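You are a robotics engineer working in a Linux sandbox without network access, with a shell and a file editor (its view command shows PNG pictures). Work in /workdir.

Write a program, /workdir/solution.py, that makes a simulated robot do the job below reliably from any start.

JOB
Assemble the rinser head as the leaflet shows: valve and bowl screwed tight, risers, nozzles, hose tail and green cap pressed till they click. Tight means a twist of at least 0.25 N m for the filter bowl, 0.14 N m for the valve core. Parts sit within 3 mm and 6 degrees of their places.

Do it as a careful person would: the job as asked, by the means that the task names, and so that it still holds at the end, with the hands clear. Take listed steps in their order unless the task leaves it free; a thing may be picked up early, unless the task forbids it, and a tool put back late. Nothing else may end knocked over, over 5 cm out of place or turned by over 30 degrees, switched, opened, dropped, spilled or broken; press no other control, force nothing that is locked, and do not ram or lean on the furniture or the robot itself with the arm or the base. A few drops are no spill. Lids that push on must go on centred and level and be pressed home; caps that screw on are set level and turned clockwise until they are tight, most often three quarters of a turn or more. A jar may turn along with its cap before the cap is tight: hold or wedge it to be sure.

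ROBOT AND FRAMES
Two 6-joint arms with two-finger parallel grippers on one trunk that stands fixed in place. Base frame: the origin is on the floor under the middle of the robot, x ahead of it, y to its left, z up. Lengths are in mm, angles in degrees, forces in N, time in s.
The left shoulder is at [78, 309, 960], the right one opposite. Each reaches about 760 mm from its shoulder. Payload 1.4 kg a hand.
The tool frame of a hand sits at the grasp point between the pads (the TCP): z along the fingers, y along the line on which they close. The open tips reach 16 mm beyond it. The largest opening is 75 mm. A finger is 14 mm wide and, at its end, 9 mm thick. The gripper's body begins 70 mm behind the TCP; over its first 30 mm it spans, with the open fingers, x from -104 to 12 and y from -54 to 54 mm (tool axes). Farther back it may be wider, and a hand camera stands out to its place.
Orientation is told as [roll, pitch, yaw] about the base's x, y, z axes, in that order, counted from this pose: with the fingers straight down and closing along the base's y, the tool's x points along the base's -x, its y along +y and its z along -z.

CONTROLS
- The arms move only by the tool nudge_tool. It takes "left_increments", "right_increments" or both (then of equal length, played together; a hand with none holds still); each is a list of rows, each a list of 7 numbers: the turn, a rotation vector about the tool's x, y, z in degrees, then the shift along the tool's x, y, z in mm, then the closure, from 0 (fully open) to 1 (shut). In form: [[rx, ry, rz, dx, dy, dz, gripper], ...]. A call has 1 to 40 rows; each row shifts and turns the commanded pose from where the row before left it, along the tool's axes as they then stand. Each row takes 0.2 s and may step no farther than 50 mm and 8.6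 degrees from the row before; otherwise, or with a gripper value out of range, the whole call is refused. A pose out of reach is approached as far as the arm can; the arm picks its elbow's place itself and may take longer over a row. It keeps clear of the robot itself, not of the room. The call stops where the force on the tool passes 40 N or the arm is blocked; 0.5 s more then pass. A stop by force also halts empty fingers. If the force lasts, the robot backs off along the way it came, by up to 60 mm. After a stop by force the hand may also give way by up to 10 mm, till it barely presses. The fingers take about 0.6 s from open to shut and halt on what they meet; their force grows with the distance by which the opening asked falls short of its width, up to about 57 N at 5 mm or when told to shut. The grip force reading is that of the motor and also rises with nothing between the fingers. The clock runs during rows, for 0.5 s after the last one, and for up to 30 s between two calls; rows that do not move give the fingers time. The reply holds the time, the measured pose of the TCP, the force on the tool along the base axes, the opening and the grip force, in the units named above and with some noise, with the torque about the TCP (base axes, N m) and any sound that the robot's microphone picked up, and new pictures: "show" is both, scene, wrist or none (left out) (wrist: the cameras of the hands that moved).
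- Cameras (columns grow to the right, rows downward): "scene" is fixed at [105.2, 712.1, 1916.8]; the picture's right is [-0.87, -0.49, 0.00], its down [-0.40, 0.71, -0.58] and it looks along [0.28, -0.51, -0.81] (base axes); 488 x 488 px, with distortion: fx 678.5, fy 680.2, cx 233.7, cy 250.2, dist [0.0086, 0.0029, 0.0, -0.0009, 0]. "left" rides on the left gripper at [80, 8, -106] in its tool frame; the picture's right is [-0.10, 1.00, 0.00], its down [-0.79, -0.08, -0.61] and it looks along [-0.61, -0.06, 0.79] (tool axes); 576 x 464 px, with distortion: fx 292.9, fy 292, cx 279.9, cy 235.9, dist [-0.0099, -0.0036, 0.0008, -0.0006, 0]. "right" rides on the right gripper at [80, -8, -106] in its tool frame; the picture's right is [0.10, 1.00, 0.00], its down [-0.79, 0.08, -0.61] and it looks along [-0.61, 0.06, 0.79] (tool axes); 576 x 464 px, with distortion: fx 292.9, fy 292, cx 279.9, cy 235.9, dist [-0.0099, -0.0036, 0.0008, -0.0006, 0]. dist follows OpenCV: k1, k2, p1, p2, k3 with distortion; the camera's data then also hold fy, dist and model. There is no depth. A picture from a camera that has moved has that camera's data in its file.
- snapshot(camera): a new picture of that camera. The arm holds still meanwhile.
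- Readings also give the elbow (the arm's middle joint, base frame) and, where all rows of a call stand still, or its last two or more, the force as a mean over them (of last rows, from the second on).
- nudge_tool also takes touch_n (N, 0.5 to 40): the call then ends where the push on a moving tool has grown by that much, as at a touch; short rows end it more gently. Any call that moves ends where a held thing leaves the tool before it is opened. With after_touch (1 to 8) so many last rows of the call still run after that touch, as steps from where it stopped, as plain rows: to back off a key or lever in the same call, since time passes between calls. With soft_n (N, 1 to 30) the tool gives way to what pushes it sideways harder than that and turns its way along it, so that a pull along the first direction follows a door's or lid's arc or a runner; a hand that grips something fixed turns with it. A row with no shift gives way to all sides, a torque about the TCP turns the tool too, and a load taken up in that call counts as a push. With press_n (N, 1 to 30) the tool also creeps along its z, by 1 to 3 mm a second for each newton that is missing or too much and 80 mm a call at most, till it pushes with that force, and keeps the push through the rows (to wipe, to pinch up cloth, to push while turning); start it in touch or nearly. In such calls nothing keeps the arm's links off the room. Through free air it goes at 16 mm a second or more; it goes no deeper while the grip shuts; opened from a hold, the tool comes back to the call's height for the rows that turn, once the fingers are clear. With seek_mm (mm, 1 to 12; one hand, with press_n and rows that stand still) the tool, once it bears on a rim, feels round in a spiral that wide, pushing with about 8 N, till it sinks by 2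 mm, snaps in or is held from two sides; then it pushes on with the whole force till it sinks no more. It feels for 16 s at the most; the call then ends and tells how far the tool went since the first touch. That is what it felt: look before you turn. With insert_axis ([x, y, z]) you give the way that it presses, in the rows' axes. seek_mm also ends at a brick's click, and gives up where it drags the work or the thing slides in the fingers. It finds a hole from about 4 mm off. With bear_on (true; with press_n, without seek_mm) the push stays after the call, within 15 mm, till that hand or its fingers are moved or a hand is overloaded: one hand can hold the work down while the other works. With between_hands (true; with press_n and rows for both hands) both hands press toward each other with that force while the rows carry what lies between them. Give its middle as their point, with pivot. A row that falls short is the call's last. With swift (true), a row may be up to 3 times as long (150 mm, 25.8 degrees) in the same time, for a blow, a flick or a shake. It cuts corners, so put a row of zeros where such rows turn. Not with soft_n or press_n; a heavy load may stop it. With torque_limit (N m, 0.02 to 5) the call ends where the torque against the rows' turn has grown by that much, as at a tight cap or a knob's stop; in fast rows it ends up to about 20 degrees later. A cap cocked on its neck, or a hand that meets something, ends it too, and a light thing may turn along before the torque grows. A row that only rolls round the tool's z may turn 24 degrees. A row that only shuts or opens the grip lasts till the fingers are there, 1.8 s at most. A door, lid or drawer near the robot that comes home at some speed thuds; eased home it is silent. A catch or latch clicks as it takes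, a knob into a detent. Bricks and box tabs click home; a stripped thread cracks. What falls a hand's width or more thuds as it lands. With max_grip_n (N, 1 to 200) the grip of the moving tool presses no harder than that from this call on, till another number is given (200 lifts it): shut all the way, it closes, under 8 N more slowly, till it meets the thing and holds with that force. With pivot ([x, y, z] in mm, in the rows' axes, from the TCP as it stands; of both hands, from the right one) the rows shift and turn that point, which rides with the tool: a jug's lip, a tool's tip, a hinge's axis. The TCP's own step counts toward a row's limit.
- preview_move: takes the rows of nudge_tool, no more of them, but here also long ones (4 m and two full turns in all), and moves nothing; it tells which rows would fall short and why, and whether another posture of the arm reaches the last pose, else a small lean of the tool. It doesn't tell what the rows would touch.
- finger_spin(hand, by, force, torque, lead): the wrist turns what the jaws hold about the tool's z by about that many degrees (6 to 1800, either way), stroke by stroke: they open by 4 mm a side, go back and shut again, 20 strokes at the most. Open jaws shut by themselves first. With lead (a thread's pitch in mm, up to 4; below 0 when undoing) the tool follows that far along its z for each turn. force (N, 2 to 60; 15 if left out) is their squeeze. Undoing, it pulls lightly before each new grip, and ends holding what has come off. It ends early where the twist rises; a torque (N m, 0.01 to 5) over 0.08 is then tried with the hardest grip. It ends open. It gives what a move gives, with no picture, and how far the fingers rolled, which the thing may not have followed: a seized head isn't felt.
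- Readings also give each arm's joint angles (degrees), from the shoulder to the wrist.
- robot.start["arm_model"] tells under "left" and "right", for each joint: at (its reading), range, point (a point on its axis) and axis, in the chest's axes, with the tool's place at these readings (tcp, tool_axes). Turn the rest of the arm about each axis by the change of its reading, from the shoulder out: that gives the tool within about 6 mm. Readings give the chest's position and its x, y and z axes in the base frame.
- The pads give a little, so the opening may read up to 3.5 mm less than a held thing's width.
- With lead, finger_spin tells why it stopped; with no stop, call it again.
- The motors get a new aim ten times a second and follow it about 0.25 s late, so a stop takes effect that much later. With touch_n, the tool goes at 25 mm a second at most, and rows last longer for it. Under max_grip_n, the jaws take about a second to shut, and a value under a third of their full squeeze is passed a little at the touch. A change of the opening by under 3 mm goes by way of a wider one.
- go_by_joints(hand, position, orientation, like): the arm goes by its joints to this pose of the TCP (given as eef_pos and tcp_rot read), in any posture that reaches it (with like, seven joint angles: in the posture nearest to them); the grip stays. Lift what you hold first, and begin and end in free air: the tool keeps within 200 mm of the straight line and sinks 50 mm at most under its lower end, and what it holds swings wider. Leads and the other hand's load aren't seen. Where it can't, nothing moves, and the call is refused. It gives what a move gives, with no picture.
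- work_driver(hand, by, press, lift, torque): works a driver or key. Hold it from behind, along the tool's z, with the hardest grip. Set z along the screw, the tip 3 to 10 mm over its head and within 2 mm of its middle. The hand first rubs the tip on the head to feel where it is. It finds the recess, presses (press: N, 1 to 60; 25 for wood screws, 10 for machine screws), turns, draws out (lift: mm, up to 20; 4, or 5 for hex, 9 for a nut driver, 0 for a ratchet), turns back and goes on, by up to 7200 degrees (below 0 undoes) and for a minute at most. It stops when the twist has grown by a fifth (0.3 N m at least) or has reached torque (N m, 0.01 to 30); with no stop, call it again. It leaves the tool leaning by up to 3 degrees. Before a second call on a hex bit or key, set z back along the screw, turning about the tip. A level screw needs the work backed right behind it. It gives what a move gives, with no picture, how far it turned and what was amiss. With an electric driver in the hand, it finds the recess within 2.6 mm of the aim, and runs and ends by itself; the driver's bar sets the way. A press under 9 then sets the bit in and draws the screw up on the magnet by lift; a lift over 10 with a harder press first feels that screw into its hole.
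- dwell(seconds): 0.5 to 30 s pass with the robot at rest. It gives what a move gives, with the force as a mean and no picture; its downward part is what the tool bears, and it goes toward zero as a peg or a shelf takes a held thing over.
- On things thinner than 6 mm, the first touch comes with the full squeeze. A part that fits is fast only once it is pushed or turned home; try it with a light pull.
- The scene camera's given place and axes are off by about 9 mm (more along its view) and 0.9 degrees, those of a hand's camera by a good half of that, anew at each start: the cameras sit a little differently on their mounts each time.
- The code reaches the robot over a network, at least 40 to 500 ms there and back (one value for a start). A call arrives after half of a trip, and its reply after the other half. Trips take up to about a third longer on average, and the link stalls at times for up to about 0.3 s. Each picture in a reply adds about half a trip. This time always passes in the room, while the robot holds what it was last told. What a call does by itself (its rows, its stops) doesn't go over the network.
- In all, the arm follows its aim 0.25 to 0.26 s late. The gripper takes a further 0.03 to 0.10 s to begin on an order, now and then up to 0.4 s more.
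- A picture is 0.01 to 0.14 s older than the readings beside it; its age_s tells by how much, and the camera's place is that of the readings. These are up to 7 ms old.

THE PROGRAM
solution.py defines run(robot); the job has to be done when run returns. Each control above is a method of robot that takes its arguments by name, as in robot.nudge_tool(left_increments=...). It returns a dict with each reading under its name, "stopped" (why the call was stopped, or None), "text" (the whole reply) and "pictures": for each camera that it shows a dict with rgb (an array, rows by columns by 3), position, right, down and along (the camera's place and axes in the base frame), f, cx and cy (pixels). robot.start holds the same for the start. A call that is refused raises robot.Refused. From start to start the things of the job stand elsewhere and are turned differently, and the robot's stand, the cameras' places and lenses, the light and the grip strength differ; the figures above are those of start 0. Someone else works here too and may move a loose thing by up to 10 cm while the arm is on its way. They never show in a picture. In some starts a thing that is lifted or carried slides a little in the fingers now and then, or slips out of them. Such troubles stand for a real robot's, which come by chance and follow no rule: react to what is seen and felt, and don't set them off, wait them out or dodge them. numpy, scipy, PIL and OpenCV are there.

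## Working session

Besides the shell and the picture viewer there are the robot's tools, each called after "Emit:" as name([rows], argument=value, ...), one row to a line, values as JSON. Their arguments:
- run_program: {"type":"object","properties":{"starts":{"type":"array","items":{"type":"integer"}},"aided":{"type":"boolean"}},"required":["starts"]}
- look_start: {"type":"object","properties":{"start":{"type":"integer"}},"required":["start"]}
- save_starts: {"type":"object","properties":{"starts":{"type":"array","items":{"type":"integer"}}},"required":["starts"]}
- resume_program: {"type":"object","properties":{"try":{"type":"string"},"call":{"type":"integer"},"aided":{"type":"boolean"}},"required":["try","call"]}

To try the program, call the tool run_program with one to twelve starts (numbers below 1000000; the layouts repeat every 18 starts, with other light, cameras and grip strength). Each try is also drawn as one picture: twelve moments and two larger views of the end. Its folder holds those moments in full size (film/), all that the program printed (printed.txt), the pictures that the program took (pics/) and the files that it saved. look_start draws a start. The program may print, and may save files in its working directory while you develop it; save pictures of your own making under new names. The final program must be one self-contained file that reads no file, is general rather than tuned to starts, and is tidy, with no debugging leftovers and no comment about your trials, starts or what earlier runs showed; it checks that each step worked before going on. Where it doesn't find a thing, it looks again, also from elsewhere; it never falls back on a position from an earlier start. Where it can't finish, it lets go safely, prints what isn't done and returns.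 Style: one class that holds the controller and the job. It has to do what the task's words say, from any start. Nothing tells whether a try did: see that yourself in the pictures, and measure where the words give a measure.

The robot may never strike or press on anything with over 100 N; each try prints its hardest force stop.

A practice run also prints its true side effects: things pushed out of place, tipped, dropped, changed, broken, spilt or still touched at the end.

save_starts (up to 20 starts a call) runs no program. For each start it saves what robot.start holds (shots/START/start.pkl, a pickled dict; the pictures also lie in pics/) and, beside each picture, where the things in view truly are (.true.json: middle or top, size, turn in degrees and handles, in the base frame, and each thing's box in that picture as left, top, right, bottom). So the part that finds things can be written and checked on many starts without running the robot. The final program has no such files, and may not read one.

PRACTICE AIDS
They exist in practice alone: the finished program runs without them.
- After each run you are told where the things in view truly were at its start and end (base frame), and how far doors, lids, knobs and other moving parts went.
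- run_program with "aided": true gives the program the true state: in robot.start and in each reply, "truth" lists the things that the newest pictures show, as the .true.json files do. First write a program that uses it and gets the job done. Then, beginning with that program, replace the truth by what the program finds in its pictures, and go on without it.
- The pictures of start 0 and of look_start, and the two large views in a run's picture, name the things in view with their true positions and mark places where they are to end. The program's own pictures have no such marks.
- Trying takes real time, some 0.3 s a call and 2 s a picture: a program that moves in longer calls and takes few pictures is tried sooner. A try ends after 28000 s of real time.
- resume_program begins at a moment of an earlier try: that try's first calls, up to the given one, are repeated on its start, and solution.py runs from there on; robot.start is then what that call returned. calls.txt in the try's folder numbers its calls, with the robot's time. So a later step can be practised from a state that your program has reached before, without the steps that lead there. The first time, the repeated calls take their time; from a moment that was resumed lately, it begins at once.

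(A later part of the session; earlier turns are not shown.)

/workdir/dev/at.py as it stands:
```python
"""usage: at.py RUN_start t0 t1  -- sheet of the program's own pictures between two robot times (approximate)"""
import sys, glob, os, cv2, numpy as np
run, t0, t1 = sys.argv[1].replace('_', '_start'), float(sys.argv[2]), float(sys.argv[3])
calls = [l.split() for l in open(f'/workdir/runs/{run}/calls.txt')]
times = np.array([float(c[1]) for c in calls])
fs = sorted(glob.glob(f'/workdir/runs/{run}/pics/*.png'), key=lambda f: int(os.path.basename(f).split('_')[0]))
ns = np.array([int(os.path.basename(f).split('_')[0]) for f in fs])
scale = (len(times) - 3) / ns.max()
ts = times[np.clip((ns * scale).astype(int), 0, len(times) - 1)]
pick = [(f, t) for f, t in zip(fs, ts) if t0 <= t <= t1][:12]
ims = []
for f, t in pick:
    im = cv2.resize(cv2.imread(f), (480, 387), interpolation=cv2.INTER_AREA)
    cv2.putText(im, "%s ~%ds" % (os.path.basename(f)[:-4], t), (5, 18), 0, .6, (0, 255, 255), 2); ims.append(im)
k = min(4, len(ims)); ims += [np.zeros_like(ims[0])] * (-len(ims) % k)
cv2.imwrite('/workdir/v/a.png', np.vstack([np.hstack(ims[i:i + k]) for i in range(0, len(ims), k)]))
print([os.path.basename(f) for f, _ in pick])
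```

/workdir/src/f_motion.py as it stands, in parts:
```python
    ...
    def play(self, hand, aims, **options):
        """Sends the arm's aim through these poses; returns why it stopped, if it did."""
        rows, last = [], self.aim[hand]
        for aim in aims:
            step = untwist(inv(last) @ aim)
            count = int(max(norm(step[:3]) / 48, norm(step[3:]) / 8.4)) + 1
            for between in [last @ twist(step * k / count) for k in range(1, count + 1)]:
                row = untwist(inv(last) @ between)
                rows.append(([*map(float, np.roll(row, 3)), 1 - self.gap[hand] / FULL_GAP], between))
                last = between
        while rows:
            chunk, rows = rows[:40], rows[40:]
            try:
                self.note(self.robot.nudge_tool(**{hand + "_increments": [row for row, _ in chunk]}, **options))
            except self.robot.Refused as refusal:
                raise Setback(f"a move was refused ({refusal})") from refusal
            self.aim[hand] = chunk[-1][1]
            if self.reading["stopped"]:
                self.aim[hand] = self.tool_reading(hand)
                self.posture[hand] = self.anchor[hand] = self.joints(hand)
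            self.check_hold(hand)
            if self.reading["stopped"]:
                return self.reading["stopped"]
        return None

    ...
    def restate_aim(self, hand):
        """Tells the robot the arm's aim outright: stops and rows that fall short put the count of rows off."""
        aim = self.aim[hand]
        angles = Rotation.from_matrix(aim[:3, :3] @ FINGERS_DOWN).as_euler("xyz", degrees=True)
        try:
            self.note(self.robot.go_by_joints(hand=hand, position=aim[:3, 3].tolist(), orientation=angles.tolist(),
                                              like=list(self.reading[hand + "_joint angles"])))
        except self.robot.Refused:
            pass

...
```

View /workdir/v/b.png

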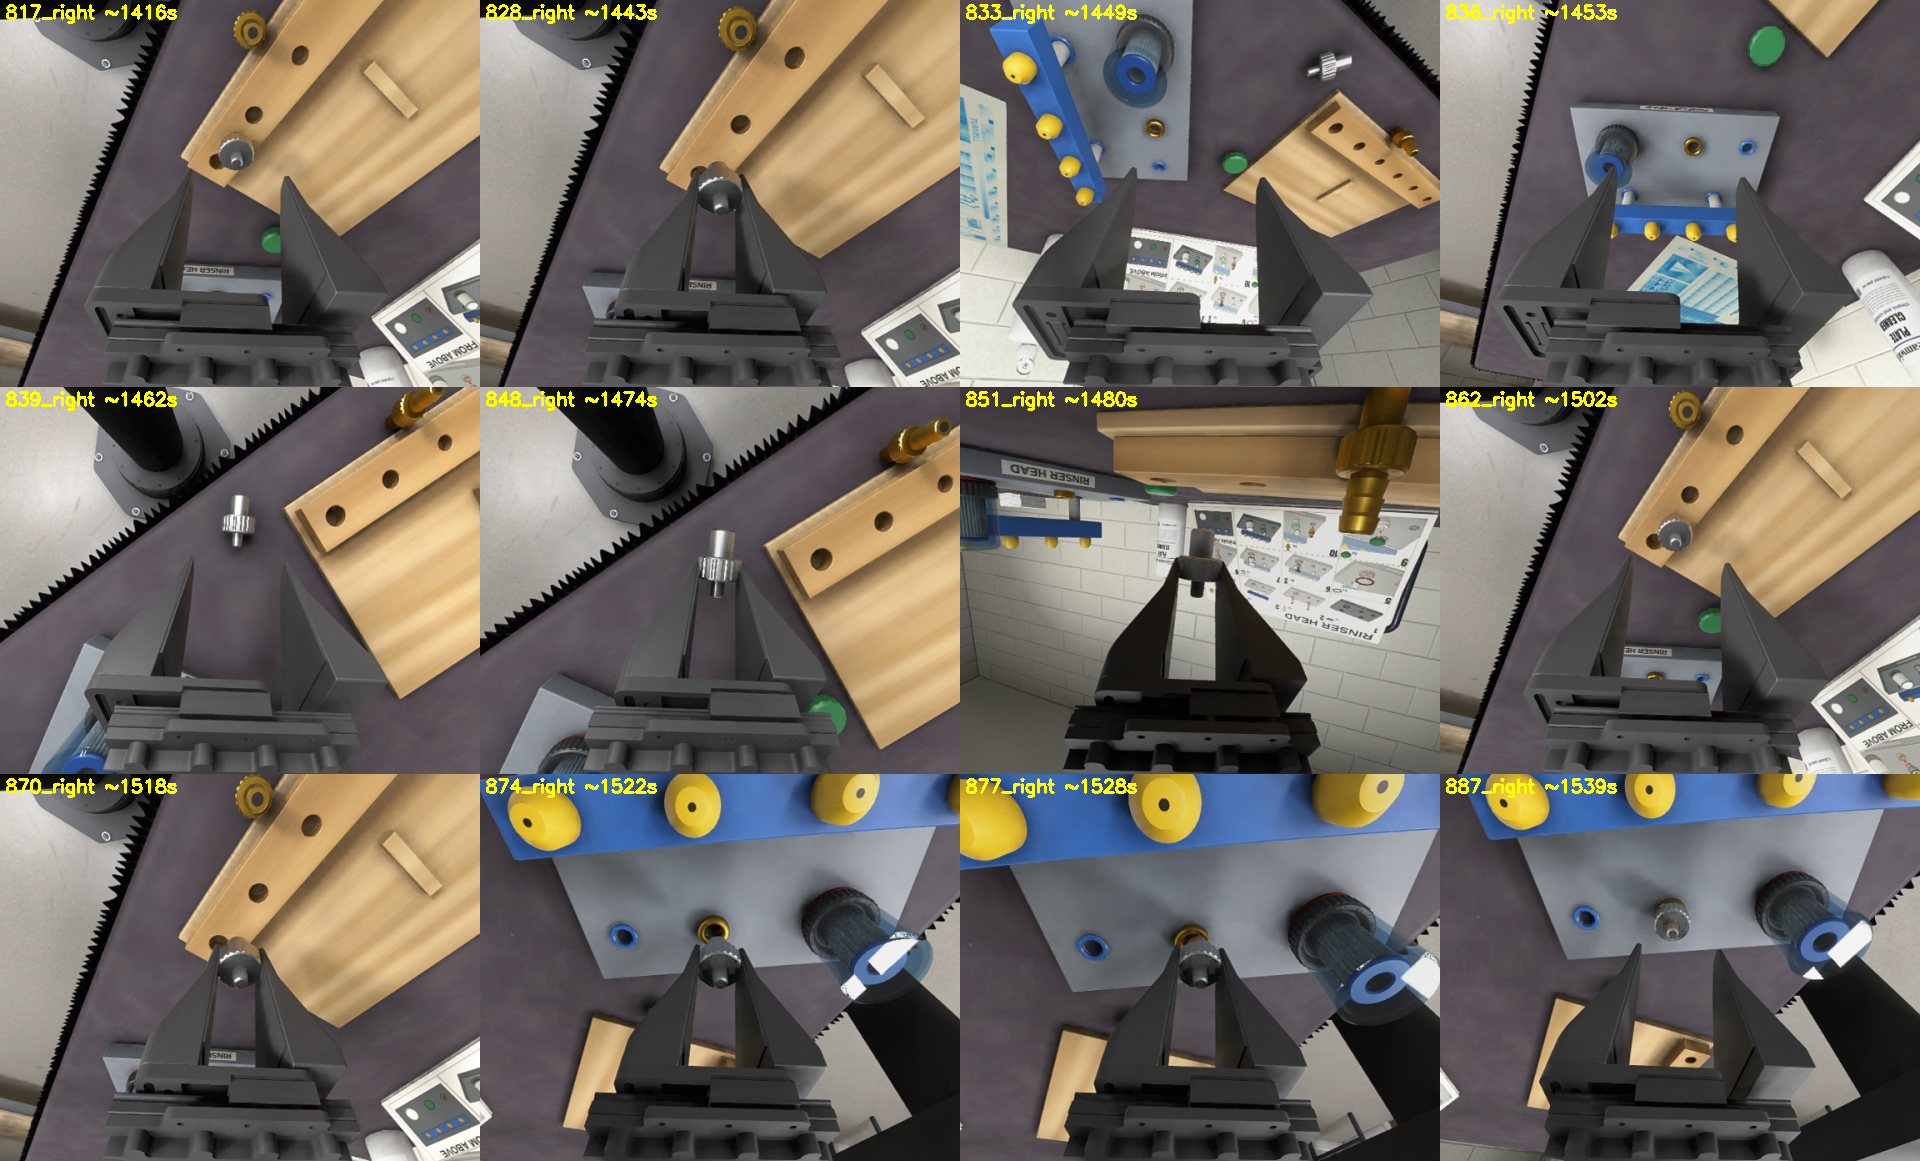

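View /workdir/v/a.png

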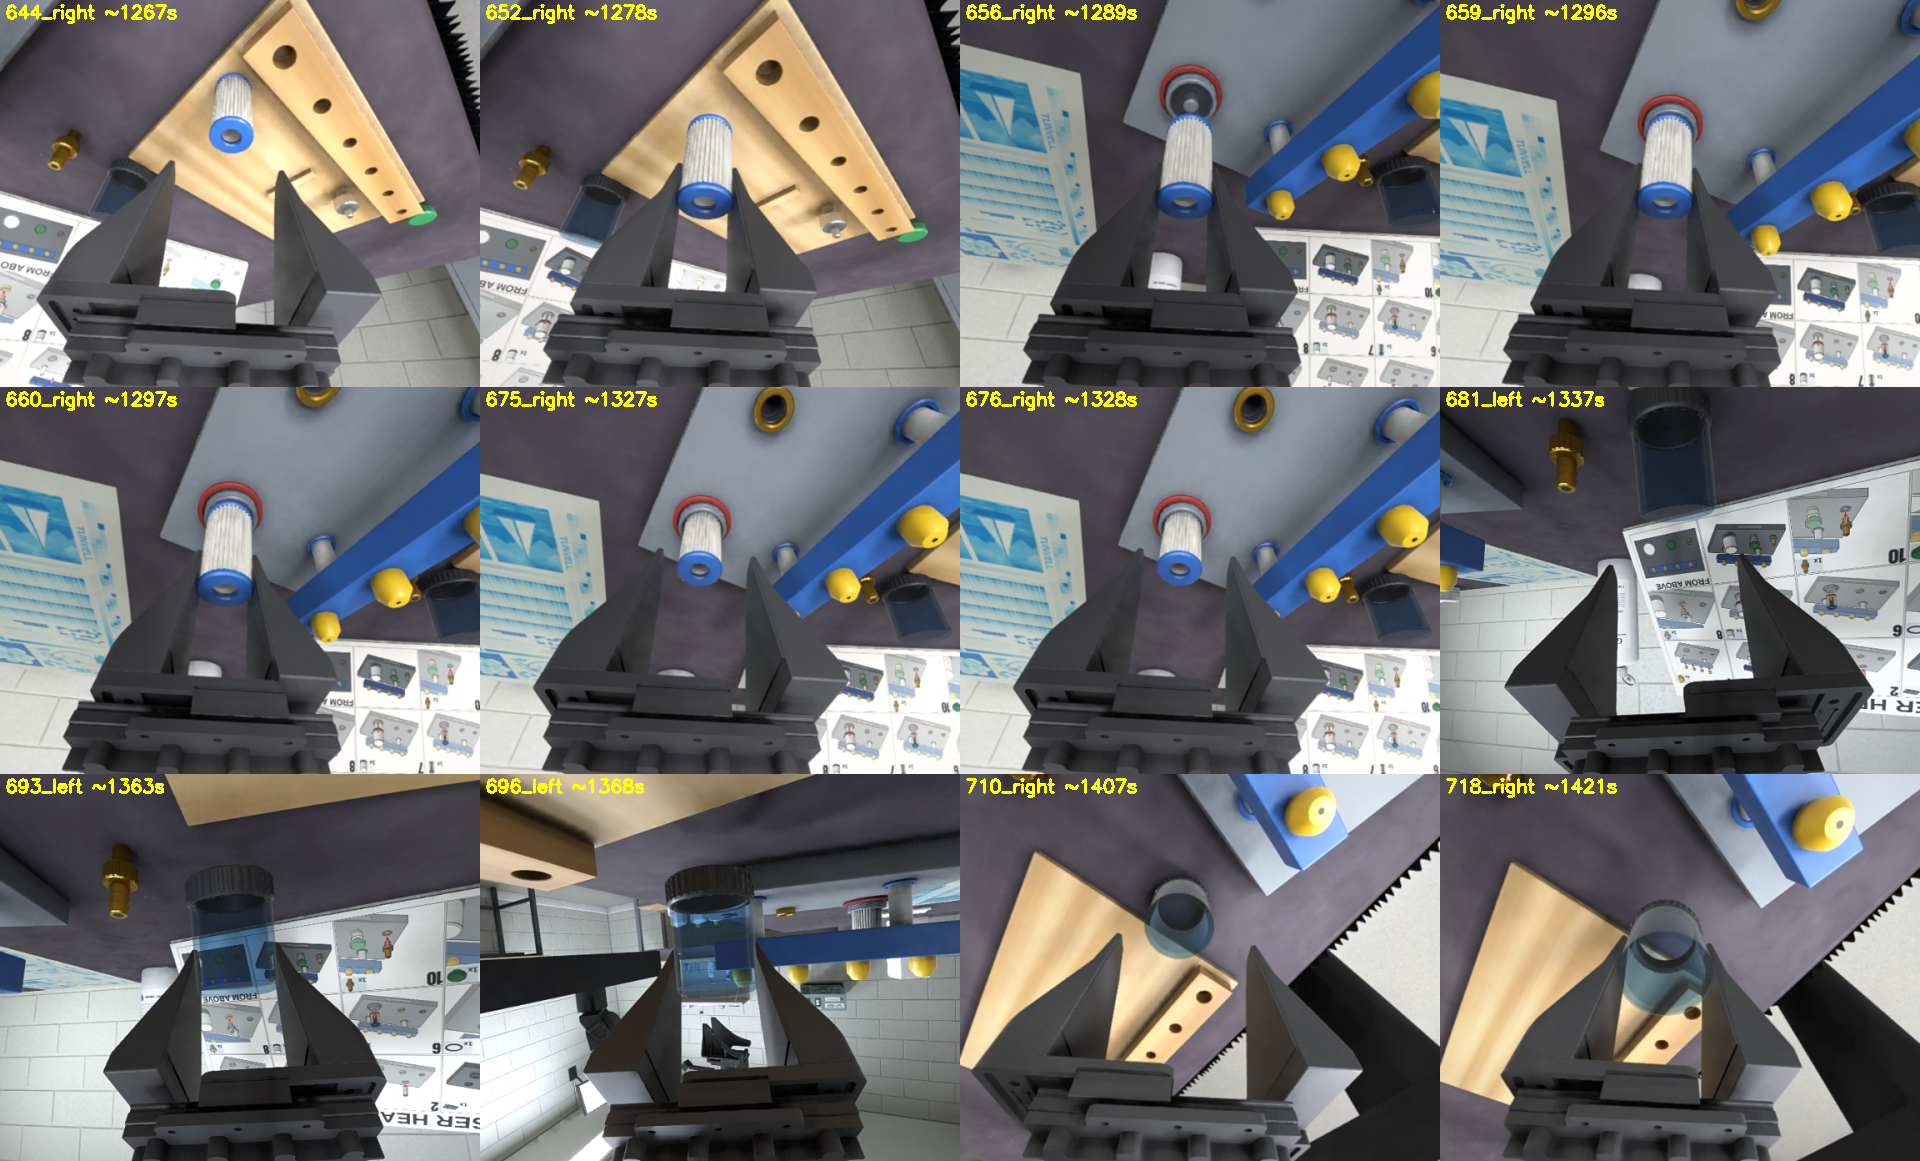

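```bash
cd /workdir; python3 dev/at.py 034_59 1415 1560; cp v/a.png v/b.png; python3 dev/at.py 034_48 1130 1330; awk '$2>1330 && $2<1450' runs/034_start59/calls.txt | tr '\n' ';' | sed 's/nudge_tool/n/g; s/go_by_joints/GO/g'
```

```text
['718_right.png', '723_right.png', '727_right.png', '738_right.png', '739_right.png', '742_right.png', '745_right.png', '748_right.png']
['747_right.png', '767_right.png', '784_right.png', '800_left.png', '808_left.png', '816_left.png', '819_left.png', '835_right.png', '843_right.png', '846_right.png', '858_right.png', '866_right.png']
639 1331.7 s n;640 1333.3 s n;641 1334.9 s n;642 1336.3 s n;643 1337.7 s n;644 1339.0 s n;645 1340.2 s n;646 1341.8 s n;647 1344.0 s n;648 1349.5 s n;649 1350.7 s GO;650 1355.8 s n;651 1357.0 s GO;652 1358.1 s n;653 1362.1 s n;654 1363.7 s n;655 1365.3 s n;656 1366.9 s n;657 1368.3 s n;658 1370.4 s n;659 1372.4 s n;660 1373.6 s n;661 1383.8 s n;662 1386.8 s n;663 1388.0 s GO;664 1389.2 s n;665 1392.0 s n;666 1393.3 s n;667 1396.1 s n;668 1397.2 s n;669 1401.6 s n;670 1404.3 s n;671 1407.2 s n;672 1410.0 s n;673 1413.3 s n;674 1414.7 s n;675 1416.1 s n;676 1417.3 s n;677 1418.9 s n;678 1421.1 s n;679 1422.3 s n;680 1423.7 s n;681 1432.0 s n;682 1433.2 s GO;683 1434.3 s n;684 1438.9 s n;685 1440.2 s GO;686 1441.3 s n;687 1447.8 s n;688 1449.0 s GO;
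```

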